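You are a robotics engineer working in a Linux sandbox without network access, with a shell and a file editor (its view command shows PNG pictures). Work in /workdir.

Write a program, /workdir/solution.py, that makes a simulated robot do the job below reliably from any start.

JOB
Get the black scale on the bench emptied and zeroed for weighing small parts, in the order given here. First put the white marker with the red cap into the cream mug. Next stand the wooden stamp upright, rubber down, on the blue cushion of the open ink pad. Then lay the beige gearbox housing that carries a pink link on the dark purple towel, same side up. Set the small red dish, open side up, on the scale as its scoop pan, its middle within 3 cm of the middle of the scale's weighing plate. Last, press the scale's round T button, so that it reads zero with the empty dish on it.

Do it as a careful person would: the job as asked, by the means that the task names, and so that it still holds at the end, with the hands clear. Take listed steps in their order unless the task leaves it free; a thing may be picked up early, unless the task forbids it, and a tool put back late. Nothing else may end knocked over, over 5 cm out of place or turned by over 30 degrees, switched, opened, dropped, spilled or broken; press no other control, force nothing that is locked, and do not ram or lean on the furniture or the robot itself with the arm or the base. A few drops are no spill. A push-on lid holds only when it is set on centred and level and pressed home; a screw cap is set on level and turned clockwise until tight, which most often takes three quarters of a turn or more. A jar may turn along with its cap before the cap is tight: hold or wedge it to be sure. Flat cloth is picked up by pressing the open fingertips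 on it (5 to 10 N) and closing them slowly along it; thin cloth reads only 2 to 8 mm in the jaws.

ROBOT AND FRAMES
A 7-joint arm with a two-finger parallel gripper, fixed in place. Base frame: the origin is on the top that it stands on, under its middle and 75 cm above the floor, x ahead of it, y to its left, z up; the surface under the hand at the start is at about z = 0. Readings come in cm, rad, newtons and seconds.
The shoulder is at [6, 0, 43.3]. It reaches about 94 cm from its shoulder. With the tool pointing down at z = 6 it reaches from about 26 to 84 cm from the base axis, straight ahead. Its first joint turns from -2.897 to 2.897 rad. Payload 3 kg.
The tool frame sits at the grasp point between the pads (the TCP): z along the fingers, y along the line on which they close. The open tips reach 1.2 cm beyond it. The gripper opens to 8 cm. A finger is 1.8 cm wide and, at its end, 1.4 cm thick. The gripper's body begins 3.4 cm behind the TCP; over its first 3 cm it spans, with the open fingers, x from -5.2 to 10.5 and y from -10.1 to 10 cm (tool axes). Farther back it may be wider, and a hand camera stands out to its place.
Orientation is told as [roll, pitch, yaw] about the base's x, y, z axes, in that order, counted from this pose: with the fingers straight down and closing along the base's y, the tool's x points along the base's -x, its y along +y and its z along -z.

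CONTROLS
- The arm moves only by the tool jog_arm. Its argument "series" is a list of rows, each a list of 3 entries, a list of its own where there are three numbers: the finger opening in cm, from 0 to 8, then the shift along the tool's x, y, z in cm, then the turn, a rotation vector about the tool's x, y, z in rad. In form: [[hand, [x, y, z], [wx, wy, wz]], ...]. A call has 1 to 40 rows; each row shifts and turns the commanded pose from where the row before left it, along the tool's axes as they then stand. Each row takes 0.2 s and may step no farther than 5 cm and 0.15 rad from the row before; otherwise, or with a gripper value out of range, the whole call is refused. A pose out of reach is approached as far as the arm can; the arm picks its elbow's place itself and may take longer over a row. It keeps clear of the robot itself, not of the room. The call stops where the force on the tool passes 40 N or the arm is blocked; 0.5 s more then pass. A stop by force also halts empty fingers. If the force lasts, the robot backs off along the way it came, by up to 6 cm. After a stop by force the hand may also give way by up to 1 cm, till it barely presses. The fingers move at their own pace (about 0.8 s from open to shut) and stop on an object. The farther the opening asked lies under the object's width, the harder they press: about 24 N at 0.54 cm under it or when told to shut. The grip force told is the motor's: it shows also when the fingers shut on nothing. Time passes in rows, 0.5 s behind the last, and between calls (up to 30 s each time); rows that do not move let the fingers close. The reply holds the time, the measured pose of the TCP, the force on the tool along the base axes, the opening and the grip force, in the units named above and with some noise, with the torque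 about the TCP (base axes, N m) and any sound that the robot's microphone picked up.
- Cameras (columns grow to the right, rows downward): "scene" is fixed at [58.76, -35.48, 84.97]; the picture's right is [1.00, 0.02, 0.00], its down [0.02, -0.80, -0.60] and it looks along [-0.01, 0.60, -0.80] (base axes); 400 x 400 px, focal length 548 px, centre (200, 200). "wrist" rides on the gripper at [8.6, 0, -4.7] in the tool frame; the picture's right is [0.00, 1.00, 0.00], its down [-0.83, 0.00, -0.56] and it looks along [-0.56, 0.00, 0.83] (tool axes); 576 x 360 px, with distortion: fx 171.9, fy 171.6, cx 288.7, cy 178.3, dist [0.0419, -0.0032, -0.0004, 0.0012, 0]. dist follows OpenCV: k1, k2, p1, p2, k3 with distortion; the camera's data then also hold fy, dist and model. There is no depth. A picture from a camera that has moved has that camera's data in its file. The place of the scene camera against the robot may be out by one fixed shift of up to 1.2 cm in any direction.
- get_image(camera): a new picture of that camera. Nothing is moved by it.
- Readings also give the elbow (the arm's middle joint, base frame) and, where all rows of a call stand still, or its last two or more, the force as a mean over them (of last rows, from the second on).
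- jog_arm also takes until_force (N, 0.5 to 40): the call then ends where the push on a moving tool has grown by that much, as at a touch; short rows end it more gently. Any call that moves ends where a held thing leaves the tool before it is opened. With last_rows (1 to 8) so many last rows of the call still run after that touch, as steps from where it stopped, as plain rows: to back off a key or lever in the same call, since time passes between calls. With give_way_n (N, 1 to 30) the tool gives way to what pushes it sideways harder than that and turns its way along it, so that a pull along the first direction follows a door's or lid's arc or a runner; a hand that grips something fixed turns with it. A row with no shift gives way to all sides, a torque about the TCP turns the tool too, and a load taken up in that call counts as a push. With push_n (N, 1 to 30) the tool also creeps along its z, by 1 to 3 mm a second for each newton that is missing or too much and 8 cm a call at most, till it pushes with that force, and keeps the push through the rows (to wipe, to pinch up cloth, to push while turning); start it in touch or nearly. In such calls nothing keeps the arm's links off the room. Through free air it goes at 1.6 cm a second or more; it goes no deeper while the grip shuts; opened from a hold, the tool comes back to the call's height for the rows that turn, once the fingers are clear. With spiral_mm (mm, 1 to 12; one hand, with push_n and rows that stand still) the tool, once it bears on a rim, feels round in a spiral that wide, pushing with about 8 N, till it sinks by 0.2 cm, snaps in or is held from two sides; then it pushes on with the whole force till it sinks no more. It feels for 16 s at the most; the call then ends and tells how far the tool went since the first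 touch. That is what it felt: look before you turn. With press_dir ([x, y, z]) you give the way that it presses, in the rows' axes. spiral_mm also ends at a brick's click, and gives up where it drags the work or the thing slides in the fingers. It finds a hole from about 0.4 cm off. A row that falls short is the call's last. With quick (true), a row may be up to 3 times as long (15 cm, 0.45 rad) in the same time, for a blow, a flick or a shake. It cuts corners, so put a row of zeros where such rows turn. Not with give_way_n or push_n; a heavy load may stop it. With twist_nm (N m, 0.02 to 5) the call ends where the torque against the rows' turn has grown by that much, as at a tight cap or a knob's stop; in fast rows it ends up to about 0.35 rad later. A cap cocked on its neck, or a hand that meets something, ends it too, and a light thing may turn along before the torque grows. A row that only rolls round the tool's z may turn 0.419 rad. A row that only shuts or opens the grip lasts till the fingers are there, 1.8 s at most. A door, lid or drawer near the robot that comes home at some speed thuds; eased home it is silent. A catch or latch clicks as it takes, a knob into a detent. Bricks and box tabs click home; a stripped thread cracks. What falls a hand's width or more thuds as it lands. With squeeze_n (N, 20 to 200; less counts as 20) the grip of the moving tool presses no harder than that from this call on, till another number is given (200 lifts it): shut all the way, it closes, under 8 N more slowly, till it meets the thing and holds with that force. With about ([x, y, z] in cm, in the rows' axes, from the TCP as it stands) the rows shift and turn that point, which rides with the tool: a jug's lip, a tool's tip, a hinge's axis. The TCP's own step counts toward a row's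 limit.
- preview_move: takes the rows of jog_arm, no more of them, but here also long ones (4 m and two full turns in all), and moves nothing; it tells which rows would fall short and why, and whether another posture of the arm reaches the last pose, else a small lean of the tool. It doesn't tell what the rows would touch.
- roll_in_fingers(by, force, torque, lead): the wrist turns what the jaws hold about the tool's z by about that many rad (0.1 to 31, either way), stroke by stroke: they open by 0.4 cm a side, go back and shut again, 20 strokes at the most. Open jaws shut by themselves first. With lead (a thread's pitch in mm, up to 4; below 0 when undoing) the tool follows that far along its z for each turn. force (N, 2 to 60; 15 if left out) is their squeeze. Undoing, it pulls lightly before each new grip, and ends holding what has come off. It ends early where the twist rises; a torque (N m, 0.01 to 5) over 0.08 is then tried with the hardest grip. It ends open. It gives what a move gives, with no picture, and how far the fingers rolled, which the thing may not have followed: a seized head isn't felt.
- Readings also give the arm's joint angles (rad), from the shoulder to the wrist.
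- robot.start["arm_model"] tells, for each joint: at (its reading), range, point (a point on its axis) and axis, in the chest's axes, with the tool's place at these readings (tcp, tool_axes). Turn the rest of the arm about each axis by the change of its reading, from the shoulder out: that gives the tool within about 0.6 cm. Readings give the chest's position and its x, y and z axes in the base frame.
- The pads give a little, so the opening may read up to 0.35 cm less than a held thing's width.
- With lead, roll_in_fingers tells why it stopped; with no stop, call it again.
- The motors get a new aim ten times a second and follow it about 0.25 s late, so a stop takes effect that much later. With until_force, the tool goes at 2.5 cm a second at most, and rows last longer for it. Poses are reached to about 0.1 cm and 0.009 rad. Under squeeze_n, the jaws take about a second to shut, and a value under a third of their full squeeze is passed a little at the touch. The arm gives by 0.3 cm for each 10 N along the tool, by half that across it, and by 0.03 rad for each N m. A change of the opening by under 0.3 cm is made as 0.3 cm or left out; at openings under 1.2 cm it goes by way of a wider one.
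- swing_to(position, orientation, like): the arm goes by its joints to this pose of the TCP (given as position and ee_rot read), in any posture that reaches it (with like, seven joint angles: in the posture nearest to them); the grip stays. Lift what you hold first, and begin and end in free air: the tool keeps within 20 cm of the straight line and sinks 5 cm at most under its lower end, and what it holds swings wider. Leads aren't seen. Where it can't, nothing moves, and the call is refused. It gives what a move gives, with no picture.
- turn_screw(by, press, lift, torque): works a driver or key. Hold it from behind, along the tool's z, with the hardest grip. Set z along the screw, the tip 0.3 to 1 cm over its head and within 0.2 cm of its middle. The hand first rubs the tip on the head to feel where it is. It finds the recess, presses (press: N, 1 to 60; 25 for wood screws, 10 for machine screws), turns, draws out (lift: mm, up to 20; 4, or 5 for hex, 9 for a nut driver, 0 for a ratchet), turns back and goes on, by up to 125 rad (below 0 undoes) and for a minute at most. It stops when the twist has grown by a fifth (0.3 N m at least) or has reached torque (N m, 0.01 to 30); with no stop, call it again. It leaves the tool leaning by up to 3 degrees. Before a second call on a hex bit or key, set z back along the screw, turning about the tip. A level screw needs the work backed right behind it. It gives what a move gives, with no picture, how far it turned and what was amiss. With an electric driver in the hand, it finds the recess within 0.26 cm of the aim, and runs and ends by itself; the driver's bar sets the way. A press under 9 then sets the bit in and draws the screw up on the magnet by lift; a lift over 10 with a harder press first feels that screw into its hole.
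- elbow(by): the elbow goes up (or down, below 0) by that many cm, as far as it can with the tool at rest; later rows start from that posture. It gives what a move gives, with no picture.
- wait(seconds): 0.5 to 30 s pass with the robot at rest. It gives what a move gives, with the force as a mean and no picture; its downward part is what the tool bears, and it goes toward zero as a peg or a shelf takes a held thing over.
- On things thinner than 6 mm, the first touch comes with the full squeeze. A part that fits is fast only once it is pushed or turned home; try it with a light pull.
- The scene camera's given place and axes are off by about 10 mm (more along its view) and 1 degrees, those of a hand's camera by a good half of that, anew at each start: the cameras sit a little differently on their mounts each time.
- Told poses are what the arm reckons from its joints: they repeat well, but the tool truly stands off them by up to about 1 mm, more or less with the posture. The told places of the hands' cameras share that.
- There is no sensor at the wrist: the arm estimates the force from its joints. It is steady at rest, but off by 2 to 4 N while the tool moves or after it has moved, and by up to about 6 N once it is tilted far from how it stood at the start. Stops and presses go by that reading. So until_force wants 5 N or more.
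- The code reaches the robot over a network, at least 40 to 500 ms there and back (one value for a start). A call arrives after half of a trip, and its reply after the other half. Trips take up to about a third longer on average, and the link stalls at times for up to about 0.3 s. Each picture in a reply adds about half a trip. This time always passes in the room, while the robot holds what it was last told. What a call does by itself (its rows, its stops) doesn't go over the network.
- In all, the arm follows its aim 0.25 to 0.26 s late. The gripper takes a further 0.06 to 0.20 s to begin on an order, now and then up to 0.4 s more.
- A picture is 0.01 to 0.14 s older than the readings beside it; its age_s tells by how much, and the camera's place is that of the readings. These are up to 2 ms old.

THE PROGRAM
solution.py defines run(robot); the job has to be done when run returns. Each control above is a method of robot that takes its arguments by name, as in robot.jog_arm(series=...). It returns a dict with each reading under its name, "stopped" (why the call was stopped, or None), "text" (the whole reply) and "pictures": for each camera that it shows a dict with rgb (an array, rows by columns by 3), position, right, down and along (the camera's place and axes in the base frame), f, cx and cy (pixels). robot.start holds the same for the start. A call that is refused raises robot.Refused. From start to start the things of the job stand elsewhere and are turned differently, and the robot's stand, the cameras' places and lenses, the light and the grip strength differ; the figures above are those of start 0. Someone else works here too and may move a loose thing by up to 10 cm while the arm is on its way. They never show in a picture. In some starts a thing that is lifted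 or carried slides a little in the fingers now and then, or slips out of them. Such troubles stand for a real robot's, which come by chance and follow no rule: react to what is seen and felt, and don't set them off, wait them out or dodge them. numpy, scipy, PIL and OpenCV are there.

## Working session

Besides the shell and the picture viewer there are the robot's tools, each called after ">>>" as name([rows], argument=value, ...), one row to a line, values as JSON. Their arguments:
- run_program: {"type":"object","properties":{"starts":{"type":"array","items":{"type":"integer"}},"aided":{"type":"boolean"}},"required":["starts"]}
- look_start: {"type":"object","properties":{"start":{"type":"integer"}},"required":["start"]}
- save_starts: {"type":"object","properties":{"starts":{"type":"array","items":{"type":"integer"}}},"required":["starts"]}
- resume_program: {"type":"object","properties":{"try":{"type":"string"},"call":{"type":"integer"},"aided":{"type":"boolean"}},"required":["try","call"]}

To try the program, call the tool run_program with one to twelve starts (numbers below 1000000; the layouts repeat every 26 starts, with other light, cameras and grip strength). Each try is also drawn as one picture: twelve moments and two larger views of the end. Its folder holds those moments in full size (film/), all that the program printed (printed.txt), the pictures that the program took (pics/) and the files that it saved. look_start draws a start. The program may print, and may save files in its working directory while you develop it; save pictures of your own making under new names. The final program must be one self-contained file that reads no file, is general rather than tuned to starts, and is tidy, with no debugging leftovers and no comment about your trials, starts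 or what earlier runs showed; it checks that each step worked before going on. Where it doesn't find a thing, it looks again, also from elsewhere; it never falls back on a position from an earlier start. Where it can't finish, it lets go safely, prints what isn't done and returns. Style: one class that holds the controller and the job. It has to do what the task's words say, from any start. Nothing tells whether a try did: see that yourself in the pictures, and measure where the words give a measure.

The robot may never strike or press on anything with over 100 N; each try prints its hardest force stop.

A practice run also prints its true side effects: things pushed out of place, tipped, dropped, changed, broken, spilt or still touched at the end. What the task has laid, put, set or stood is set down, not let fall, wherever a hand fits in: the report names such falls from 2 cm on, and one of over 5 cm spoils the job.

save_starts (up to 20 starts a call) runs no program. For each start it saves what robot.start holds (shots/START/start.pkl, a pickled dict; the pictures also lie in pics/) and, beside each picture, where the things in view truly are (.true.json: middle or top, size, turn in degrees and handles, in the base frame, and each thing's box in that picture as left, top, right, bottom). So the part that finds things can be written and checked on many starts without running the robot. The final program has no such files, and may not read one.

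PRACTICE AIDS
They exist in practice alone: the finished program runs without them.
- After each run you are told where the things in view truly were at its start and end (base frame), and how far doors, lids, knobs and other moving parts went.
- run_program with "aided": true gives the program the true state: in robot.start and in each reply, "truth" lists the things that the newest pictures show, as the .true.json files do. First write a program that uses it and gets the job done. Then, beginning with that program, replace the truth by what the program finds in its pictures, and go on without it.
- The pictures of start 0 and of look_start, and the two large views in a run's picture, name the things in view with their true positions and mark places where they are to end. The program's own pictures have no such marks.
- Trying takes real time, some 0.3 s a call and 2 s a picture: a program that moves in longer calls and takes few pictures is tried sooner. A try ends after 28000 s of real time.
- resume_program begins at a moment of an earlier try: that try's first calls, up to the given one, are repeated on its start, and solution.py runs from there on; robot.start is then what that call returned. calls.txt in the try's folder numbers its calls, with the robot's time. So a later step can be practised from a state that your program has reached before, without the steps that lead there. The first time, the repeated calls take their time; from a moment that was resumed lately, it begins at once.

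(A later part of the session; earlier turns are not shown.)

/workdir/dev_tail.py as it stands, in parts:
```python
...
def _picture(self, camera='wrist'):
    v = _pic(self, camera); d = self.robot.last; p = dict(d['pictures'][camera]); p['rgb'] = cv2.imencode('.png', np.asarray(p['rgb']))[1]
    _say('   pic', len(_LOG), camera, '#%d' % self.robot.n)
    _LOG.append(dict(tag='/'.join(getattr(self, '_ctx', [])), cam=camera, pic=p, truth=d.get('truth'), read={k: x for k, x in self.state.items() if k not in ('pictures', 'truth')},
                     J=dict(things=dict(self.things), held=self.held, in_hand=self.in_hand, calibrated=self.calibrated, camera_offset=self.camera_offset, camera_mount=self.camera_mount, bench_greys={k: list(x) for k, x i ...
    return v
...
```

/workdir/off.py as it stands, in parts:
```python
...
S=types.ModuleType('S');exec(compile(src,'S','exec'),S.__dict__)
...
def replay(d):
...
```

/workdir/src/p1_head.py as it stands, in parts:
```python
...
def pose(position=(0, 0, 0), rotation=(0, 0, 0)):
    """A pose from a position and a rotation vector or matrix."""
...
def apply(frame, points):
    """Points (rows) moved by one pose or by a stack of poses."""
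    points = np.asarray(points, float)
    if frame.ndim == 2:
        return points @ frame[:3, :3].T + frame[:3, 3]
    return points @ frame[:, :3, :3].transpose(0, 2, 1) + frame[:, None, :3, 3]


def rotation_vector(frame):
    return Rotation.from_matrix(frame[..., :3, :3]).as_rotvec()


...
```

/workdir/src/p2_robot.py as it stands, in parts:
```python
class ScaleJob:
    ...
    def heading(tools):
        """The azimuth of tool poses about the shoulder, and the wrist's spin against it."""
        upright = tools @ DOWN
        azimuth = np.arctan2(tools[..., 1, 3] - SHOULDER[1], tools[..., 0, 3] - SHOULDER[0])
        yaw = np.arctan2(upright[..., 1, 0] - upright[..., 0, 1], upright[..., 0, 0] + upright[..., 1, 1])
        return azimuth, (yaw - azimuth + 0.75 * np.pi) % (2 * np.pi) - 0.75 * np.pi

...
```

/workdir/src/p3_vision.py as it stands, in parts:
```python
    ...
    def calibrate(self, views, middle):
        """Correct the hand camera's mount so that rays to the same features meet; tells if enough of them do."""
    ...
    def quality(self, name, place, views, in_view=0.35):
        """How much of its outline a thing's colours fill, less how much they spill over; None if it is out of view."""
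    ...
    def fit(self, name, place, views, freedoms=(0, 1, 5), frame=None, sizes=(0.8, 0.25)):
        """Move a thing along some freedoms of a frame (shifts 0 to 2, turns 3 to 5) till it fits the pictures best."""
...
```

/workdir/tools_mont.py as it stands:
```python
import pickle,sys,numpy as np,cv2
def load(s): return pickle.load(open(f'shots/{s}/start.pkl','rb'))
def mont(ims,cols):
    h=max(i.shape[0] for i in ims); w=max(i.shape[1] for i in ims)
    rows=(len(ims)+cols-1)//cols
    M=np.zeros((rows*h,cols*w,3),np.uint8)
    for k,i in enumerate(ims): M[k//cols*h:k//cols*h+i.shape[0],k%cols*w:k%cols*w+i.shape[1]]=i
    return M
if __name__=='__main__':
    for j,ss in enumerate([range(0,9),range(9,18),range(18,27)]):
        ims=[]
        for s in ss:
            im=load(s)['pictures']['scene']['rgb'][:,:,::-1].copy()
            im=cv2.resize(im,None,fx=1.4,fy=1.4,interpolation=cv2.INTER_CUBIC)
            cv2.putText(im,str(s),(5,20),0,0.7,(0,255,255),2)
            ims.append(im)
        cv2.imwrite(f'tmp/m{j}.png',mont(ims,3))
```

```bash
cd /workdir && sed -n 150,400p runs/014_start121/trace.txt; ls runs/014_start121 runs/014_start121/pics | head -30; cat show.py off.py
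```

```text
   #65 jog t131 n14  [63.11, 16.11, 15.38] F [0.5, 1.1, 2.3] w 2.48 g 0.1 j3 -0.05  
   pic 30 wrist #66
still_there marker
 <- still_there marker True [67.17, 16.01, 2.73]
others_moved marker
 <- others_moved False
   #67 jog t134 n8  [63.3, 16.08, 6.76] F [0.4, 1.5, 1.6] w 2.48 g 0.1 j3 -0.06  
   pic 31 wrist #68
still_there marker
 <- still_there marker True [67.37, 15.89, 2.73]
others_moved marker
 <- others_moved False
   #69 jog t136 n5  [63.51, 15.9, 6.84] F [0.1, 1.2, 1.7] w 2.48 g 0.1 j3 -0.05  
lower
   #70 jog t138 n8 {'until_force': 6.0} [63.43, 15.89, 4.52] F [0.6, 1.2, 1.7] w 2.48 g 0.1 j3 -0.05  
   #71 jog t141 n12 {'until_force': 6.0} [63.44, 15.91, 3.29] F [0.1, 2.0, 1.2] w 2.48 g 0.1 j3 -0.06  
 <- lower -0.024815757664797822
   #72 jog t142 n3  [63.45, 15.91, 3.3] F [0.1, 2.1, 1.2] w 1.89 g 43.0 j3 -0.06  
   pic 32 wrist #73
   #74 jog t144 n6  [63.45, 15.88, 4.94] F [0.0, 0.2, 1.0] w 1.89 g 42.7 j3 -0.06  
put marker mug
   #75 jog t146 n5  [63.41, 15.86, 7.17] F [2.0, 0.1, 0.6] w 1.89 g 42.6 j3 -0.05  
   #76 jog t150 n17  [47.79, 3.09, 21.52] F [4.6, 1.4, -0.7] w 1.89 g 42.5 j3 0.09  
   pic 33 wrist #77
check_load
 <- check_load True
still_there mug
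 <- still_there mug False [48.97, 2.89, 0.0]
   #78 jog t154 n14  [49.33, 11.97, 18.66] F [2.2, -0.1, 0.6] w 1.89 g 43.0 j3 0.13  
   pic 34 wrist #79
   #80 jog t157 n14  [47.75, 3.05, 21.43] F [4.8, 0.6, -0.7] w 1.89 g 43.0 j3 0.09  
still_there mug
 <- still_there mug False [48.97, 2.89, 0.0]
 <- put RAISED the mug is not where it was
locate mug
   #81 jog t161 n14  [51.94, 14.31, 19.53] F [2.2, -1.1, 1.1] w 1.89 g 43.1 j3 0.14  
   pic 35 wrist #82
   #83 jog t166 n21  [58.92, -4.34, 24.2] F [0.9, 1.7, 0.1] w 1.89 g 42.8 j3 -0.24  
   pic 36 wrist #84
recognise mug 6
 <- recognise mug False [48.97, 2.89, 0.0]
   #85 jog t171 n17  [45.01, -10.25, 24.24] F [1.7, 0.5, 1.6] w 1.89 g 42.5 j3 -0.43  
   pic 37 wrist #86
recognise mug 6
 <- recognise mug True [49.43, 3.47, 0.0]
 <- locate mug None [49.43, 3.47, 0.0]
put marker mug
put_back
   #87 jog t179 n37  [63.47, 15.85, 6.82] F [1.3, 0.0, 0.6] w 1.89 g 42.8 j3 0.06  
set_down 2.0
   #88 jog t181 n5  [63.56, 15.9, 6.8] F [1.2, 0.1, 0.4] w 1.89 g 43.1 j3 0.06  
lower
   #89 jog t183 n9 {'until_force': 6.0} [63.45, 15.88, 4.26] F [0.6, 0.9, 0.6] w 1.89 g 42.8 j3 0.04  
   #90 jog t186 n12 {'until_force': 6.0} [63.49, 15.9, 3.34] F [0.6, 0.9, 2.7] w 1.89 g 43.2 j3 0.01 STOP stopped in row 11: the force on the tool changed by as much  
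 <- lower 0.3251842423352018
let_go
   #91 jog t188 n3  [63.5, 15.89, 3.34] F [0.8, 1.6, 1.8] w 3.29 g 0.1 j3 0.03  
   #92 jog t190 n8  [63.48, 15.89, 7.34] F [1.2, -0.2, 0.6] w 3.29 g 0.0 j3 0.07  
   #93 jog t191 n6  [63.45, 15.91, 15.31] F [-0.1, 1.6, 0.8] w 3.29 g 0.1 j3 0.20  
 <- put RAISED the marker can't be brought to its place as it is held
locate marker
   #94 jog t193 n5  [68.29, 15.87, 19.54] F [1.0, 0.8, 1.2] w 7.99 g 0.1 j3 0.36  
   pic 38 wrist #95
   #96 jog t197 n14  [62.75, 14.95, 22.16] F [1.2, 0.6, 0.3] w 7.99 g 0.2 j3 0.12  
   pic 39 wrist #97
recognise marker 6
 <- recognise marker True [67.17, 15.99, 3.69]
 <- locate marker None [67.17, 15.99, 3.69]
best_grasp marker
 <- best_grasp (38, 2.5)
pick marker
   #98 jog t204 n15  [63.25, 15.96, 15.47] F [0.8, 0.0, 2.1] w 2.52 g 0.1 j3 -0.17  
   pic 40 wrist #99
still_there marker
 <- still_there marker True [67.03, 15.92, 3.69]
others_moved marker
recognise scale 13
 <- recognise scale False [67.04, 23.71, 0.0]
 <- others_moved False
   #100 jog t206 n7  [63.06, 15.8, 7.66] F [0.6, 2.0, 2.0] w 2.52 g 0.2 j3 -0.37  
   pic 41 wrist #101
still_there marker
 <- still_there marker True [66.94, 15.9, 3.69]
others_moved marker
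 <- others_moved False
   #102 jog t208 n5  [63.06, 15.93, 7.66] F [0.1, 1.5, 2.2] w 2.52 g 0.0 j3 -0.36  
lower
   #103 jog t210 n8 {'until_force': 6.0} [63.07, 15.89, 5.55] F [1.9, 1.4, 1.6] w 2.52 g 0.0 j3 -0.40  
   #104 jog t213 n11 {'until_force': 6.0} [62.95, 15.86, 4.38] F [0.7, 1.0, 2.1] w 2.52 g 0.0 j3 -0.40  
 <- lower 0.012672354294860355
   #105 jog t215 n3  [62.95, 15.86, 4.4] F [0.2, 0.9, 2.9] w 1.55 g 43.0 j3 -0.40  
   pic 42 wrist #106
   #107 jog t217 n6  [63.03, 15.83, 5.98] F [-0.3, 0.5, 1.2] w 1.44 g 42.6 j3 -0.38  
put marker mug
   #108 jog t219 n5  [62.99, 15.84, 7.31] F [0.6, 0.8, 1.1] w 1.44 g 42.9 j3 -0.36  
   #109 jog t220 n17  [56.61, 9.54, 13.8] F [1.3, -0.3, -1.1] w 0.0 g 30.3 j3 0.49 STOP stopped in row 8: the held thing left the tool; the commande 
 <- put RAISED the marker slipped out of the fingers
let_go
   #110 jog t222 n3  [56.61, 9.54, 13.79] F [1.9, -0.5, 0.1] w 3.29 g 0.1 j3 0.49  
   #111 jog t224 n8  [56.57, 9.54, 17.78] F [1.8, 1.2, -0.7] w 3.29 g 0.1 j3 0.55  
   #112 jog t226 n5  [56.59, 9.57, 18.29] F [1.3, 0.2, -0.4] w 3.29 g 0.0 j3 0.56  
   #113 jog t228 n6  [48.28, 3.59, 21.89] F [1.1, 0.3, 0.0] w 7.99 g 0.1 j3 0.65  
   pic 43 wrist #114
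   #115 jog t231 n14  [49.33, 2.43, 27.53] F [1.2, 0.7, 0.2] w 7.99 g 0.1 j3 0.64  
   pic 44 wrist #116
locate marker
   #117 jog t234 n7  [59.5, 8.44, 19.4] F [0.9, 0.1, -0.4] w 7.99 g 0.0 j3 0.55  
   pic 45 wrist #118
   #119 jog t238 n14  [56.87, 13.27, 20.39] F [0.8, 0.3, -0.9] w 7.99 g 0.2 j3 0.33  
   pic 46 wrist #120
recognise marker 6
 <- recognise marker True [62.13, 12.12, 0.93]
 <- locate marker None [62.13, 12.12, 0.93]
best_grasp marker
 <- best_grasp None
best_grasp marker
 <- best_grasp None
locate marker
   #121 jog t241 n5  [61.07, 11.96, 19.49] F [0.8, -0.1, 1.1] w 7.99 g 0.1 j3 0.29  
   pic 47 wrist #122
   #123 jog t245 n14  [58.13, 11.98, 20.31] F [2.3, 2.0, -0.3] w 7.99 g 0.0 j3 0.61  
   pic 48 wrist #124
recognise marker 6
 <- recognise marker True [62.17, 11.97, 0.93]
 <- locate marker None [62.17, 11.97, 0.93]
best_grasp marker
 <- best_grasp None
best_grasp marker
 <- best_grasp None
locate marker
   #125 jog t248 n5  [62.27, 10.97, 19.52] F [0.4, 0.5, 1.5] w 7.99 g 0.0 j3 0.56  
   pic 49 wrist #126
   #127 jog t252 n14  [56.84, 13.02, 20.34] F [1.1, -0.6, 0.2] w 7.99 g 0.0 j3 0.33  
   pic 50 wrist #128
recognise marker 6
 <- recognise marker True [62.01, 12.01, 0.93]
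 <- locate marker None [62.01, 12.01, 0.93]
best_grasp marker
 <- best_grasp None
best_grasp marker
 <- best_grasp None
locate marker
   #129 jog t256 n5  [60.97, 11.78, 19.43] F [0.8, 0.9, 1.5] w 7.99 g 0.0 j3 0.29  
   pic 51 wrist #130
   #131 jog t260 n14  [58.28, 12.06, 20.44] F [1.2, 1.0, 0.3] w 7.99 g 0.1 j3 0.61  
   pic 52 wrist #132
recognise marker 6
 <- recognise marker True [62.17, 12.0, 0.93]
 <- locate marker None [62.17, 12.0, 0.93]
best_grasp marker
 <- best_grasp None
best_grasp marker
 <- best_grasp None
let_go
   #133 jog t263 n3  [58.28, 12.06, 20.45] F [1.2, 1.1, 0.3] w 3.29 g 0.0 j3 0.61  
   #134 jog t265 n8  [58.22, 12.02, 24.41] F [1.0, -0.4, -0.4] w 3.29 g 0.0 j3 0.68  
   #135 jog t267 n5  [58.22, 12.02, 24.4] F [0.9, -0.4, -0.5] w 3.29 g 0.0 j3 0.68  
cpu 52 rss 365
runs/014_start121:
calls.txt
film
film.png
out.pkl
pics
printed.txt
solution.py
trace.txt

runs/014_start121/pics:
000_scene.json
000_scene.png
000_wrist.json
000_wrist.png
001_scene.json
001_scene.png
003_wrist.json
003_wrist.png
006_wrist.json
006_wrist.png
008_wrist.json
008_wrist.png
011_wrist.json
011_wrist.png
013_wrist.json
013_wrist.png
016_wrist.json
016_wrist.png
017_scene.json
"show.py rundir pic pic ... : overlay the program's belief"
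from off import *
o,J,view,truth=replay(sys.argv[1]);ims=[]
for k in map(int,sys.argv[2:]):
    v=view(k);th=[(n,p) for n,p in J.things.items() if n!=J.held]+([(J.held,J.tool@J.in_hand)] if J.held else [])
    im=draw(J,v,th,0.5 if v.camera=='wrist' else 0.45)
    im=cv2.copyMakeBorder(im,0,360-im.shape[0],0,576-im.shape[1],0)
    cv2.putText(im,'%d %s'%(k,o['log'][k]['tag'][-50:]),(3,14),0,0.45,(0,255,255),1);ims.append(im)
cv2.imwrite('tmp/a.png',mont(ims,2))
"offline helpers"
import pickle,glob,time,sys,numpy as np,cv2,types
src=''.join(open(f).read() for f in sorted(glob.glob('src/p*.py')))
S=types.ModuleType('S');exec(compile(src,'S','exec'),S.__dict__)
from tools_mont import mont
np.set_printoptions(precision=2,suppress=True,linewidth=220)
NAMES={'marker':'marker pen','stamp':'rubber stamp','housing':'housing with a loose link','dish':'reject dish','mug':'mug','pad':'ink pad','scale':'parts scale pan'}
def true_pose(T,n):
    t=T[NAMES[n]];c=np.array(t.get('centre',t.get('top')),float);Y=S.yawed(np.radians(t['yaw']));P=S.pose
    if n=='marker': return P(c)@Y@S.pitched(np.pi/2)
    if n=='housing': return P(c)@Y@P((-0.22,0,-1.1))@S.yawed(np.pi/2)
    if n=='scale': return P(c)@Y@P((0,-1.8,-1.8))@S.yawed(-np.pi/2)
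    if n=='mug': return P(c)@Y@P((-1.9,0,-4.8))
    return P(c-[0,0,{'stamp':3.9,'dish':1.3,'mug':4.8,'pad':1.4}[n]])@Y
def err(n,p,t):
    ax=2 if n=='marker' else 0
    a=np.arctan2(p[1,ax],p[0,ax])-np.arctan2(t[1,ax],t[0,ax]);per=2*np.pi if n in('marker','mug') else np.pi
    return np.r_[(p-t)[:3,3],np.degrees((a+per/2)%per-per/2)]
def tdict(ts):
    T={}
    for t in ts: T.setdefault(t['name']+('2' if t['name']=='ink pad' and 'centre' in t else ''),t)
    return T
def load(path):
    o=pickle.load(open(path,'rb'));J=S.ScaleJob(types.SimpleNamespace(start=o['start']))
    T=tdict(o['start'].get('truth',[])+[t for l in o['log'] for t in l['truth'] or []])
    def view(k):
        l=o['log'][k] if isinstance(k,int) else [l for l in o['log'] if l['tag']==k][0]
        J.state=l['read'];return J.make_view(l['cam'],l['pic'])
    return o,J,T,view
def draw(J,v,things,scale=1):
    im=cv2.resize(v.rgb[:,:,::-1],None,fx=2,fy=2,interpolation=cv2.INTER_CUBIC);im=(im*(0.6+0.4*v.free[...,None])).astype(np.uint8)
    for n,p in things:
        if n not in S.SHAPES or n=='stowed marker': continue
        w,m=J.silhouette(v,[a for a in S.SHAPES[n] if a.colour],p)
        if m.size: cv2.drawContours(im,cv2.findContours(m,0,1,offset=(w[1].start,w[0].start))[0],-1,(0,255,0),1)
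    return cv2.resize(im,None,fx=scale,fy=scale,interpolation=cv2.INTER_AREA)
def replay(d):
    o=pickle.load(open(f'{d}/out.pkl','rb'));J=S.ScaleJob(types.SimpleNamespace(start=o['start']))
    def view(k,restore=True,hide=None):
        l=o['log'][k];J.state=l['read']
        if restore:
            for a,b in l['J'].items(): setattr(J,a,dict(b) if isinstance(b,dict) else b)
            if 'bench_grey' in l['J']: J.bench_greys={c:[m['J']['bench_grey'][c] for m in o['log'][:k] if m['cam']==c] for c in ('wrist','scene')}
            else: J.bench_greys={c:list(x) for c,x in J.bench_greys.items()}
        p=dict(l['pic']);p['rgb']=cv2.imdecode(p['rgb'],1)
        v=J.make_view(l['cam'],p)
        if hide is False: J.aim(v,False)
        return v
    def truth(k): return tdict((o['log'][k]['truth'] or [])+[t for l in o['log'][:k][::-1] for t in l['truth'] or []]+o['start'].get('truth',[]))
    return o,J,view,truth
```

```bash
cd /workdir && python3 show.py runs/014_start121 1 3 5 8 9 19 20 22
```

```text
(no output)
```

View /workdir/tmp/a.png

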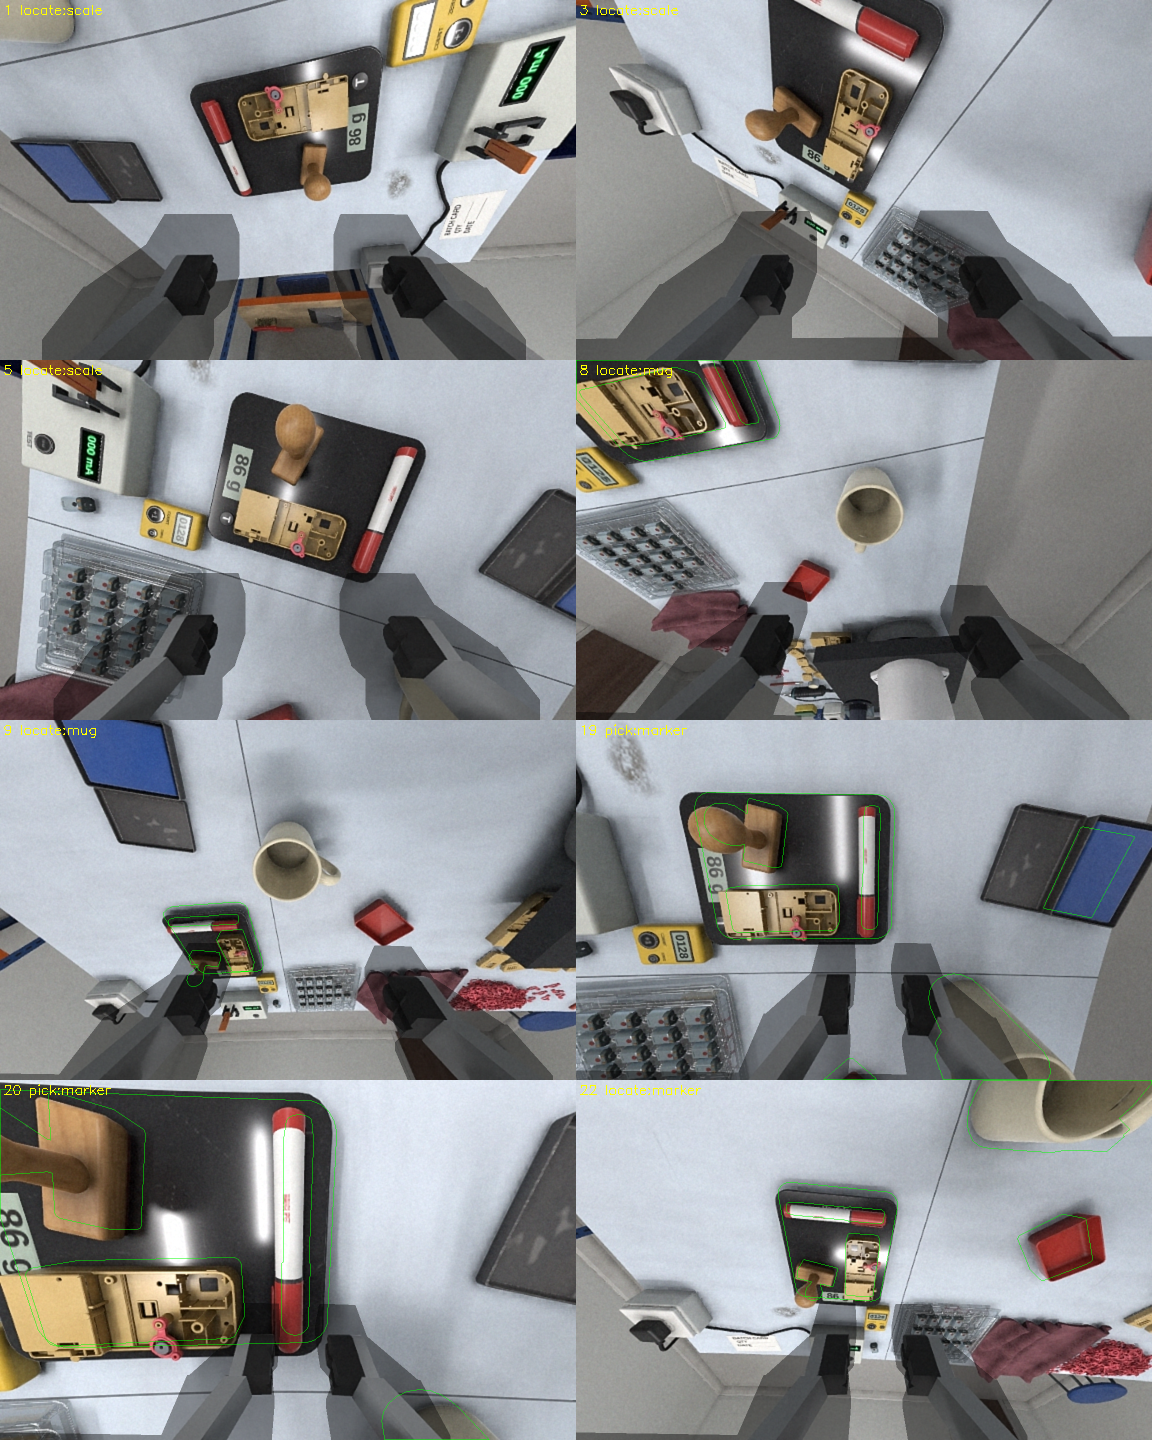

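```bash
cd /workdir && cat dev_tail.py && cat > t_cal.py <<'E'
from off import *
for d in sys.argv[1:]:
    o,J,view,truth=replay(d)
    l=o['log'][-1]['J'];m=l['camera_mount'];off=l['camera_offset']
    print(d[-12:],'mount',m[:3,3],np.degrees(S.rotation_vector(m)),'offset',off[:3,3])
E
python3 t_cal.py runs/013_start* runs/014_start*
```

```text
# ---- development harness (not part of the final program)
import pickle as _pk, time as _tm, traceback as _tb
_LOG, _TR = [], []
def _say(*a): _TR.append(' '.join(str(x) for x in a))
def _r(x, n=1): return np.round(np.asarray(x, float), n).tolist()
class _Proxy:
    def __init__(s, robot): s._r = robot; s.start = robot.start; s.Refused = robot.Refused; s.n = 0; s.last = None
    def __getattr__(s, k):
        f = getattr(s._r, k)
        def call(**kw):
            d = f(**kw); s.n += 1; s.last = d
            if 'position' in d:
                o = {a: b for a, b in kw.items() if a in ('until_force',)}
                _say('   #%d %s t%.0f n%d' % (s.n, k[:3], d['clock'], len(kw.get('series', []))), o or '', _r(d['position'], 2), 'F', _r(d['force']), 'w', d['gripper_width'], 'g', d['grasp_force'], 'j3 %.2f' % d['joint angles'][2],
                     'STOP ' + str(d['stopped'])[:60] if d['stopped'] else '', {a: b for a, b in d.items() if not a.startswith('stopped in') and a not in ('position','ee_rot','force','moment','gripper_width','grasp_force','joint angles','elbow','clock','stopped','text','pictures','truth','chest position','chest axes','mean force',"joints allow a turn about the tool's z of")} or '')
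            return d
        return call
def _wrap(name):
    f = getattr(ScaleJob, name)
    def g(self, *a, **k):
        args = [x for x in a if isinstance(x, (str, float, int))]
        _say(name, *args); self._ctx = getattr(self, '_ctx', []) + [name + ''.join(':' + str(x) for x in args[:1])]
        try: r = f(self, *a, **k)
        except Exception as e: _say(' <-', name, 'RAISED', e); raise
        finally: self._ctx = self._ctx[:-1]
        if name in ('recognise', 'still_there', 'locate') and a[0] in self.things: _say(' <-', name, a[0], r, _r(self.things[a[0]][:3, 3], 2))
        elif name == 'best_grasp': _say(' <-', name, r and (r[0].index, r[0].opening))
        elif isinstance(r, (bool, float, np.bool_)): _say(' <-', name, r)
        return r
    setattr(ScaleJob, name, g)
for _n in 'locate recognise calibrate still_there others_moved best_grasp pick put put_back set_down let_go lower check_load in_place press_button reads_zero'.split(): _wrap(_n)
_pic = ScaleJob.picture
def _picture(self, camera='wrist'):
    v = _pic(self, camera); d = self.robot.last; p = dict(d['pictures'][camera]); p['rgb'] = cv2.imencode('.png', np.asarray(p['rgb']))[1]
    _say('   pic', len(_LOG), camera, '#%d' % self.robot.n)
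    _LOG.append(dict(tag='/'.join(getattr(self, '_ctx', [])), cam=camera, pic=p, truth=d.get('truth'), read={k: x for k, x in self.state.items() if k not in ('pictures', 'truth')},
                     J=dict(things=dict(self.things), held=self.held, in_hand=self.in_hand, calibrated=self.calibrated, camera_offset=self.camera_offset, camera_mount=self.camera_mount, bench_greys={k: list(x) for k, x in self.bench_greys.items()}, load_bias=self.load_bias, handled=set(self.handled), grasp=self.grasp, opening=self.opening)))
    return v
ScaleJob.picture = _picture
def run(robot):
    t0 = _tm.process_time()
    try: ScaleJob(_Proxy(robot)).run()
    except Exception: print(_tb.format_exc()[-900:])
    import resource; _say('cpu %.0f' % (_tm.process_time() - t0), 'rss', resource.getrusage(0).ru_maxrss // 1024)
    open('trace.txt', 'w').write('\n'.join(_TR) + '\n'); _pk.dump(dict(start=robot.start, log=_LOG), open('out.pkl', 'wb'))
013_start104 mount [ 0.03 -0.52 -0.15] [-0.38 -0.02 -0.33] offset [-0.05 -0.15 -0.11]
013_start105 mount [0.13 0.15 0.32] [-0.7   0.17 -1.14] offset [-0.11 -0.16 -0.12]
013_start106 mount [ 0.01  0.04 -0.32] [ 0.23 -0.03 -0.33] offset [ 0.12  0.07 -0.09]
013_start107 mount [-0.26  0.29 -0.68] [ 0.    0.48 -0.34] offset [ 0.16 -0.1  -0.11]
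013_start108 mount [-0.37  0.15  0.68] [-0.44  0.28 -0.44] offset [-0.14  0.01 -0.09]
013_start109 mount [ 0.31  0.05 -0.09] [-0.52  0.11  0.19] offset [-0.08  0.13 -0.11]
013_start110 mount [ 0.42  0.49 -0.1 ] [ 0.18  0.12 -0.15] offset [-0.17 -0.1  -0.13]
013_start111 mount [-0.48 -0.1   0.18] [0.27 0.67 0.81] offset [-0.09  0.13 -0.11]
013_start112 mount [-0.4   0.22  0.41] [ 0.56 -0.06  0.17] offset [-0.01  0.12 -0.08]
013_start113 mount [ 0.06 -0.16  0.03] [-0.5   0.12 -0.07] offset [-0.09  0.09 -0.09]
013_start114 mount [ 0.69 -0.25  0.04] [ 0.45 -0.34 -0.12] offset [ 0.14 -0.13 -0.14]
013_start115 mount [-0.26  0.09  0.24] [ 0.11  0.72 -0.2 ] offset [ 0.14 -0.09 -0.12]
014_start116 mount [-0.08 -0.09 -0.14] [-0.44  0.78  0.1 ] offset [-0.06 -0.11 -0.09]
014_start117 mount [ 0.52 -0.44  1.52] [ 0.23 -0.36 -0.2 ] offset [ 0.06 -0.17 -0.13]
014_start118 mount [-0.55  0.22  0.89] [-0.07 -0.47 -0.2 ] offset [-0.18  0.05 -0.12]
014_start119 mount [-0.05 -0.04  0.2 ] [ 0.07  0.41 -0.95] offset [-0.12 -0.11 -0.11]
014_start120 mount [-0.08  0.13  0.87] [ 0.14  0.77 -0.25] offset [-0.11  0.15 -0.13]
014_start121 mount [-0.57  0.48  0.37] [ 0.05  0.02 -0.9 ] offset [ 0.07 -0.19 -0.12]
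014_start122 mount [-0.07 -0.03 -0.78] [ 0.46 -0.36 -0.84] offset [-0.01 -0.1  -0.09]
014_start123 mount [ 0.12 -0.39 -0.63] [-0.14 -0.07 -0.36] offset [ 0.13 -0.13 -0.1 ]
014_start124 mount [0.24 0.15 0.91] [0.02 0.59 0.02] offset [-0.13  0.06 -0.09]
014_start125 mount [-0.15  0.63 -1.1 ] [0.13 0.45 0.02] offset [ 0.03  0.12 -0.09]
014_start126 mount [-0.24  0.51 -0.51] [ 0.21  0.94 -0.33] offset [-0.02 -0.12 -0.08]
014_start127 mount [-0.06  0.37  1.36] [-0.07  0.22  0.52] offset [ 0.06 -0.21 -0.12]
```

```bash
cd /workdir && cat > t_cal.py <<'E'
from off import *
import scipy.optimize as so
from multiprocessing import Pool
def job(d):
    o,J,view,truth=replay(d)
    ks=[k for k,l in enumerate(o['log']) if l['cam']=='wrist' and not l['J']['calibrated']][-5:]
    vs=[view(k) for k in ks]
    mid=o['log'][-1]['J']['things']['scale'][:3,3]+[0,0,1.]
    cap={}
    def ls(f,x,**k):
        r=so.least_squares(f,x,**k);cap['f']=f;return r
    S.least_squares=ls
    J.calibrate(vs,mid)
    m=J.camera_mount;ch=np.r_[m[:3,3],S.rotation_vector(m)]
    miss=[c.cell_contents for c in cap['f'].__closure__ if callable(c.cell_contents)][0]
    a=np.abs(miss(ch))
    # multi-start
    best=[]
    rng=np.random.default_rng(0);usual=np.repeat([0.6,0.012],3)
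    for i in range(6):
        x=rng.normal(size=6)*usual
        for tol in (0.003,0.001): r=so.least_squares(cap['f'],x,x_scale=usual,args=(tol,));x=r.x
        best.append((r.cost,x))
    c0=0.5*(cap['f'](ch,0.001)**2).sum();b=min(best,key=lambda t:t[0])
    q=J.quality('scale',o['log'][-1]['J']['things']['scale'],vs)
    return '%s n %d in.002 %d in.001 %d in.0005 %d med %.4f | %s %s cost %.0f | best %.0f %s %s q %.2f'%(d[-3:],len(a),(a<.002).sum(),(a<.001).sum(),(a<.0005).sum(),np.median(a),ch[:3],np.degrees(ch[3:]),c0,b[0],b[1][:3],np.degrees(b[1][3:]),q)
with Pool(4) as p:
    for s in p.map(job,sys.argv[1:]): print(s)
E
nproc; python3 t_cal.py runs/013_start* runs/014_start*
```

```text
2
104 n 241 in.002 162 in.001 132 in.0005 88 med 0.0008 | [ 0.01 -0.52 -0.13] [-0.36  0.06 -0.45] cost 174 | best 174 [ 0.01 -0.52 -0.13] [-0.36  0.06 -0.45] q 0.75
105 n 280 in.002 186 in.001 130 in.0005 83 med 0.0011 | [0.15 0.13 0.31] [-0.75  0.13 -1.16] cost 256 | best 256 [0.15 0.13 0.31] [-0.75  0.13 -1.16] q 0.74
106 n 202 in.002 141 in.001 117 in.0005 76 med 0.0007 | [-0.01  0.05 -0.33] [ 0.25  0.03 -0.38] cost 171 | best 171 [-0.01  0.05 -0.33] [ 0.25  0.03 -0.38] q 0.78
107 n 203 in.002 139 in.001 102 in.0005 76 med 0.0010 | [-0.27  0.26 -0.66] [-0.    0.5  -0.37] cost 167 | best 167 [-0.27  0.26 -0.66] [-0.    0.5  -0.37] q 0.76
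108 n 188 in.002 132 in.001 106 in.0005 66 med 0.0008 | [-0.37  0.14  0.68] [-0.43  0.3  -0.49] cost 144 | best 144 [-0.37  0.14  0.68] [-0.43  0.3  -0.49] q 0.77
109 n 290 in.002 210 in.001 150 in.0005 101 med 0.0009 | [ 0.33  0.06 -0.1 ] [-0.5   0.09  0.21] cost 227 | best 227 [ 0.33  0.06 -0.1 ] [-0.5   0.09  0.21] q 0.74
110 n 272 in.002 175 in.001 140 in.0005 95 med 0.0010 | [ 0.41  0.48 -0.1 ] [ 0.17  0.14 -0.15] cost 249 | best 249 [ 0.41  0.48 -0.1 ] [ 0.17  0.14 -0.15] q 0.77
111 n 169 in.002 96 in.001 61 in.0005 43 med 0.0017 | [-0.47 -0.16  0.21] [0.15 0.69 0.74] cost 192 | best 192 [-0.47 -0.16  0.21] [0.15 0.69 0.74] q 0.78
112 n 235 in.002 163 in.001 126 in.0005 84 med 0.0009 | [-0.37  0.2   0.38] [ 0.52 -0.13  0.15] cost 194 | best 194 [-0.37  0.2   0.38] [ 0.52 -0.13  0.15] q 0.76
113 n 216 in.002 156 in.001 115 in.0005 67 med 0.0009 | [ 0.05 -0.12  0.13] [-0.34  0.16 -0.09] cost 151 | best 151 [ 0.05 -0.12  0.13] [-0.34  0.16 -0.09] q 0.77
114 n 151 in.002 101 in.001 63 in.0005 41 med 0.0012 | [ 0.66 -0.26  0.01] [ 0.43 -0.28 -0.07] cost 117 | best 117 [ 0.66 -0.26  0.01] [ 0.43 -0.28 -0.07] q 0.76
115 n 219 in.002 158 in.001 106 in.0005 68 med 0.0011 | [-0.32  0.15  0.2 ] [ 0.18  0.83 -0.11] cost 174 | best 174 [-0.32  0.15  0.2 ] [ 0.18  0.83 -0.11] q 0.77
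116 n 192 in.002 115 in.001 87 in.0005 58 med 0.0013 | [-0.06 -0.1  -0.13] [-0.46  0.77  0.03] cost 185 | best 185 [-0.06 -0.1  -0.13] [-0.46  0.77  0.03] q 0.75
117 n 187 in.002 130 in.001 116 in.0005 81 med 0.0006 | [ 0.58 -0.48  1.53] [ 0.16 -0.46 -0.34] cost 151 | best 151 [ 0.58 -0.48  1.53] [ 0.16 -0.46 -0.34] q 0.77
118 n 266 in.002 183 in.001 153 in.0005 108 med 0.0007 | [-0.54  0.23  0.87] [-0.08 -0.52 -0.13] cost 199 | best 199 [-0.54  0.23  0.87] [-0.08 -0.52 -0.13] q 0.79
119 n 194 in.002 124 in.001 94 in.0005 65 med 0.0011 | [-0.04 -0.08  0.3 ] [ 0.06  0.41 -0.99] cost 156 | best 156 [-0.04 -0.08  0.3 ] [ 0.06  0.41 -0.99] q 0.76
120 n 270 in.002 179 in.001 141 in.0005 97 med 0.0009 | [-0.1   0.15  0.86] [ 0.19  0.83 -0.34] cost 232 | best 232 [-0.1   0.15  0.86] [ 0.19  0.83 -0.34] q 0.77
121 n 276 in.002 144 in.001 106 in.0005 67 med 0.0018 | [-0.76  0.51  0.54] [ 0.16  0.31 -0.3 ] cost 282 | best 282 [-0.76  0.51  0.54] [ 0.16  0.31 -0.3 ] q 0.68
122 n 171 in.002 123 in.001 94 in.0005 55 med 0.0009 | [-0.07 -0.01 -0.81] [ 0.47 -0.39 -0.78] cost 113 | best 113 [-0.07 -0.01 -0.81] [ 0.47 -0.39 -0.78] q 0.76
123 n 149 in.002 85 in.001 61 in.0005 43 med 0.0014 | [ 0.11 -0.42 -0.65] [-0.21 -0.06 -0.37] cost 163 | best 163 [ 0.11 -0.42 -0.65] [-0.21 -0.06 -0.37] q 0.77
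124 n 227 in.002 151 in.001 113 in.0005 75 med 0.0010 | [0.28 0.11 0.86] [-0.1   0.53 -0.01] cost 205 | best 205 [0.28 0.11 0.86] [-0.1   0.53 -0.01] q 0.77
125 n 314 in.002 208 in.001 159 in.0005 103 med 0.0010 | [-0.15  0.62 -1.07] [0.13 0.43 0.08] cost 270 | best 270 [-0.15  0.62 -1.07] [0.13 0.43 0.08] q 0.79
126 n 233 in.002 156 in.001 107 in.0005 59 med 0.0012 | [-0.19  0.53 -0.64] [ 0.14  0.81 -0.22] cost 220 | best 220 [-0.19  0.53 -0.64] [ 0.14  0.81 -0.22] q 0.78
127 n 252 in.002 173 in.001 129 in.0005 73 med 0.0009 | [-0.05  0.31  1.41] [-0.12  0.17  0.58] cost 199 | best 199 [-0.05  0.31  1.41] [-0.12  0.17  0.58] q 0.76
```

```bash
cd /workdir && cat > t_cal2.py <<'E'
from off import *
import scipy.optimize as so
d=sys.argv[1]
o,J,view,truth=replay(d)
def cal(ks,verbose=True):
    vs=[]
    for k in ks:
        view(1);v=view(k,restore=False);vs.append(v)
    mid=o['log'][-1]['J']['things']['scale'][:3,3]+[0,0,1.]
    cap={}
    def ls(f,x,**k):
        r=so.least_squares(f,x,**k);cap['f']=f;return r
    S.least_squares=ls
    J.calibrate(vs,mid)
    m=J.camera_mount;ch=np.r_[m[:3,3],S.rotation_vector(m)]
    miss=[c.cell_contents for c in cap['f'].__closure__ if callable(c.cell_contents)][0]
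    pairs=[c.cell_contents for c in miss.__closure__ if isinstance(c.cell_contents,list)][0]
    a=miss(ch)[1:]
    print(ks,len(a),(abs(a)<.002).sum(),np.median(abs(a)).round(4),ch[:3],np.degrees(ch[3:]))
    i=0
    if verbose:
      for (p,q),pr in zip(S.combinations(ks,2),pairs):
        n=len(pr[1]);b=a[i:i+n];i+=n
        if n: print('  ',p,q,n,(abs(b)<.002).sum(),np.percentile(b*1000,[10,25,50,75,90]))
for ks in eval(sys.argv[2]): cal(ks,len(ks)<7)
for k in range(1,7):
    l=o['log'][k];print(k,l['pic']['age_s'],l['pic']['f'],l['pic']['fy'],l['pic']['cx'],l['pic']['cy'],l['pic']['dist'],np.array(l['pic']['position'])-S.apply(S.pose(l['read']['position'],S.Rotation.from_euler('xyz',l['read']['ee_rot']).as_matrix())@S.DOWN,S.CAMERA_IN_TOOL))
E
python3 t_cal2.py runs/014_start121 "[[2,3,4,5,6],[1,2,3,4,5,6],[19,20,21,22,23,24,25,26,27,28,29,30,31],[1,2,3,4,5,6,19,20,21,22,23,24,25,26,27,28,29,30,31]]"
```

```text
[2, 3, 4, 5, 6] 279 143 0.0019 [-0.76  0.5   0.59] [ 0.18  0.33 -0.34]
   2 3 33 31 [-0.82 -0.11  0.36  0.8   1.69]
   2 4 8 3 [ 0.47  0.59  2.49  3.25 14.01]
   2 5 49 38 [-2.52 -1.31 -0.56 -0.05  1.39]
   2 6 21 4 [0.51 2.27 2.77 3.14 3.96]
   3 4 12 0 [ 3.75  3.91  4.78  7.23 15.2 ]
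   3 5 30 4 [-1.46  3.22  4.05  5.22 10.87]
   3 6 14 0 [-1.02  2.77  3.55  4.14  4.51]
   4 5 22 2 [-28.04   1.19   5.26   8.4   30.83]
   4 6 33 28 [-1.79 -1.27 -0.54  0.13  0.71]
   5 6 57 33 [-3.79 -0.49  0.54  1.65 22.71]
[1, 2, 3, 4, 5, 6] 489 282 0.0016 [-0.75  0.14  1.26] [ 0.01  0.35 -0.7 ]
   1 2 81 71 [-1.02 -0.32  0.15  0.75  1.4 ]
   1 3 28 24 [-0.25  0.46  1.11  1.4   1.87]
   1 4 7 6 [-0.63  0.16  0.24  0.9   3.65]
   1 5 66 52 [-2.45 -1.83 -0.95  0.13  1.08]
   1 6 28 0 [2.64 3.15 3.63 4.01 4.96]
   2 3 33 31 [-1.   -0.39 -0.03  0.43  1.18]
   2 4 8 5 [-2.33 -0.98  0.58  1.09 12.42]
   2 5 49 38 [-2.1  -1.61 -0.62 -0.04  1.98]
   2 6 21 1 [2.22 3.25 3.76 4.1  4.92]
   3 4 12 2 [ 1.28  2.53  3.51  6.35 14.11]
   3 5 30 8 [-2.05  1.52  2.26  3.55  9.64]
   3 6 14 1 [1.11 4.36 4.78 5.58 6.01]
   4 5 22 6 [-30.52  -1.76   1.48   5.98  27.49]
   4 6 33 30 [-1.47 -0.81 -0.32  0.4   0.97]
   5 6 57 7 [-0.82  2.25  3.23  4.   25.82]
[19, 20, 21, 22, 23, 24, 25, 26, 27, 28, 29, 30, 31] 2656 1898 0.0009 [-0.48 -0.02  1.26] [-0.01 -0.64  0.58]
[1, 2, 3, 4, 5, 6, 19, 20, 21, 22, 23, 24, 25, 26, 27, 28, 29, 30, 31] 4949 2713 0.0017 [-0.5  -0.11  1.57] [-0.17 -0.39 -0.2 ]
1 0.111 171.9 171.6 288.7 178.3 [ 0.04 -0.   -0.    0.    0.  ] [-0.05  0.17  0.11]
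2 0.11 171.9 171.6 288.7 178.3 [ 0.04 -0.   -0.    0.    0.  ] [-0.05  0.2   0.11]
3 0.106 171.9 171.6 288.7 178.3 [ 0.04 -0.   -0.    0.    0.  ] [-0.11  0.14  0.11]
4 0.118 171.9 171.6 288.7 178.3 [ 0.04 -0.   -0.    0.    0.  ] [-0.04  0.18  0.14]
5 0.112 171.9 171.6 288.7 178.3 [ 0.04 -0.   -0.    0.    0.  ] [-0.06  0.2   0.11]
6 0.116 171.9 171.6 288.7 178.3 [ 0.04 -0.   -0.    0.    0.  ] [-0.07  0.22  0.11]
```

>>> save_starts(starts=[121])

```text
shots/121: start.pkl, pics/000_scene.true.json, pics/000_wrist.true.json
```

```bash
cd /workdir && cat > t_cal3.py <<'E'
from off import *
d=sys.argv[1]
o,J,view,truth=replay(d)
th=o['log'][19]['J']['things']
ks=[1,2,3,4,5,6,19,20,21,22,23,24,25,26,27,28,29,30,31]
for mount in ([-0.57,0.48,0.37,0.05,0.02,-0.9],[-0.48,-0.02,1.26,-0.01,-0.64,0.58]):
  print(mount)
  for k in ks:
    view(19);J.camera_mount=S.pose(mount[:3],np.radians(mount[3:]));v=view(k,restore=False)
    out=[]
    for n in ('scale','marker','housing','stamp'):
        p=J.fit(n,th[n],[v],sizes=(1.5,0.6,0.2));out.append(np.r_[p[:2,3],np.degrees(S.rotation_vector(p@np.linalg.inv(th[n]))[2])])
    print('%2d'%k,*out,'spin %.1f'%J.heading(v.tool)[1])
E
python3 t_cal3.py runs/014_start121
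```

```text
[-0.57, 0.48, 0.37, 0.05, 0.02, -0.9]
 1 [66.92 24.72 -0.02] [67.27 15.4   1.13] [63.06 25.52 -0.25] [71.38 26.88  0.8 ] spin -0.6
 2 [67.02 23.72 -0.03] [67.43 15.35  0.63] [63.17 24.93 -0.94] [71.49 26.78  1.32] spin 0.0
 3 [66.97 23.63 -0.45] [67.17 15.59  0.53] [63.17 25.18 -1.22] [71.45 27.29  0.92] spin 1.5
 4 [66.87 23.33  2.79] [66.84 16.07  0.97] [62.58 25.64  0.44] [70.61 27.62 -1.92] spin 1.6
 5 [67.26 23.57  0.45] [67.34 15.19  0.63] [62.8  25.25  0.62] [70.97 26.76  0.17] spin 3.0
 6 [67.26 24.58  0.14] [67.29 15.23  0.84] [62.82 25.46 -0.29] [70.88 26.47  1.12] spin 3.0
19 [66.77 24.36 -1.69] [66.96 15.92  0.76] [62.4  26.01 -0.38] [70.62 27.63 -1.54] spin 2.9
20 [67.3  23.98  0.18] [67.32 15.86  0.64] [62.33 26.74 -1.36] [70.66 27.63 -1.74] spin 2.9
21 [67.05 25.27  0.26] [66.75 16.02  0.68] [62.43 26.29 -0.67] [70.5  27.69 -2.22] spin 2.9
22 [67.45 23.96  0.67] [67.23 16.35  0.76] [63.04 26.16 -1.14] [71.13 27.98  6.17] spin 1.4
23 [67.36 23.87 -3.25] [67.29 16.07  0.52] [63.19 26.32  1.43] [71.26 27.91  2.15] spin -0.3
24 [66.79 24.09 -1.31] [66.81 16.1   0.72] [63.11 25.72 -3.03] [71.5  28.3   5.64] spin -0.2
25 [66.87 25.36  0.09] [67.2  16.01  0.77] [63.   26.15 -0.22] [71.29 27.7   3.26] spin -0.2
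26 [67.5  24.07 -0.09] [67.41 16.36  0.94] [63.05 26.12 -0.24] [71.17 27.81  6.21] spin 1.3
27 [66.94 25.1  -0.11] [66.98 15.84  0.75] [62.46 25.88  0.04] [70.68 27.62 -3.24] spin 2.9
28 [67.06 25.27  0.1 ] [66.8  16.    0.93] [62.47 26.21 -0.14] [70.52 27.64 -1.23] spin 2.9
29 [67.45 23.88  0.5 ] [67.3  16.3   0.79] [63.02 26.07 -1.02] [71.14 27.94  0.53] spin 1.4
30 [67.15 24.18  0.03] [67.18 15.94  0.65] [62.53 26.16 -0.64] [ 70.82  28.   -14.87] spin 2.8
31 [67.18 23.94  0.24] [67.37 15.82  0.64] [62.24 27.21 -0.57] [70.65 28.03  4.38] spin 2.9
[-0.48, -0.02, 1.26, -0.01, -0.64, 0.58]
 1 [67.   24.26 -1.52] [66.88 15.83 -0.36] [62.98 25.38 -2.59] [70.94 26.65  0.9 ] spin -0.6
 2 [66.84 24.21 -1.65] [66.87 15.8  -0.39] [62.95 25.26 -2.75] [70.91 26.6   0.6 ] spin 0.0
 3 [67.12 23.96 -1.84] [67.08 15.64 -1.52] [63.2  25.17 -3.54] [71.1  26.57  2.3 ] spin 1.5
 4 [67.18 23.56 -1.44] [66.92 16.13 -0.73] [63.14 25.59 -1.16] [70.92 27.01 -9.51] spin 1.6
 5 [67.07 24.23 -1.5 ] [66.92 15.8  -0.52] [63.14 25.36 -2.38] [70.98 26.72 -0.34] spin 3.0
 6 [66.89 24.39 -1.51] [66.74 15.79 -0.56] [62.92 25.59 -2.58] [70.66 26.55 -1.56] spin 3.0
19 [67.19 24.42 -1.52] [67.03 16.   -1.01] [63.2  25.49 -1.81] [71.07 27.07 -2.73] spin 2.9
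20 [67.27 24.21 -1.53] [67.17 15.88 -0.8 ] [63.26 25.48 -2.79] [71.05 26.63 -5.42] spin 2.9
21 [67.2  24.49 -1.39] [66.97 16.12 -1.18] [63.2  25.63 -2.6 ] [70.9  27.07 -7.17] spin 2.9
22 [67.29 23.86 -1.3 ] [67.19 15.96 -1.1 ] [63.33 25.54 -1.43] [71.11 26.84  3.76] spin 1.4
23 [67.23 24.43 -1.26] [67.06 16.02 -0.87] [63.3  25.48 -1.76] [71.09 27.12 -0.78] spin -0.3
24 [67.24 24.33 -1.67] [66.98 16.1  -0.88] [63.38 25.49 -1.76] [71.03 26.98  5.57] spin -0.2
25 [67.2  24.4  -1.45] [67.11 15.92 -0.74] [63.19 25.49 -2.48] [71.15 26.94  1.93] spin -0.2
26 [67.34 23.94 -1.32] [67.24 15.96 -0.73] [63.37 25.57 -2.13] [71.17 26.88  1.21] spin 1.3
27 [67.18 24.4  -1.53] [67.   15.99 -0.98] [63.24 25.42 -1.99] [71.06 27.04 -2.33] spin 2.9
28 [67.22 24.42 -1.33] [66.93 16.11 -0.63] [63.19 25.58 -2.29] [70.92 27.01 -5.56] spin 2.9
29 [67.26 23.82 -1.12] [67.19 15.95 -0.59] [63.35 25.51 -2.79] [71.12 26.79  6.54] spin 1.4
30 [67.19 24.36 -1.42] [67.06 15.98 -1.09] [63.23 25.47 -2.35] [71.06 27.02 -2.73] spin 2.8
31 [67.22 24.29 -1.49] [67.1  15.92 -0.92] [63.16 25.55 -2.78] [71.17 27.09 -1.57] spin 2.9
```

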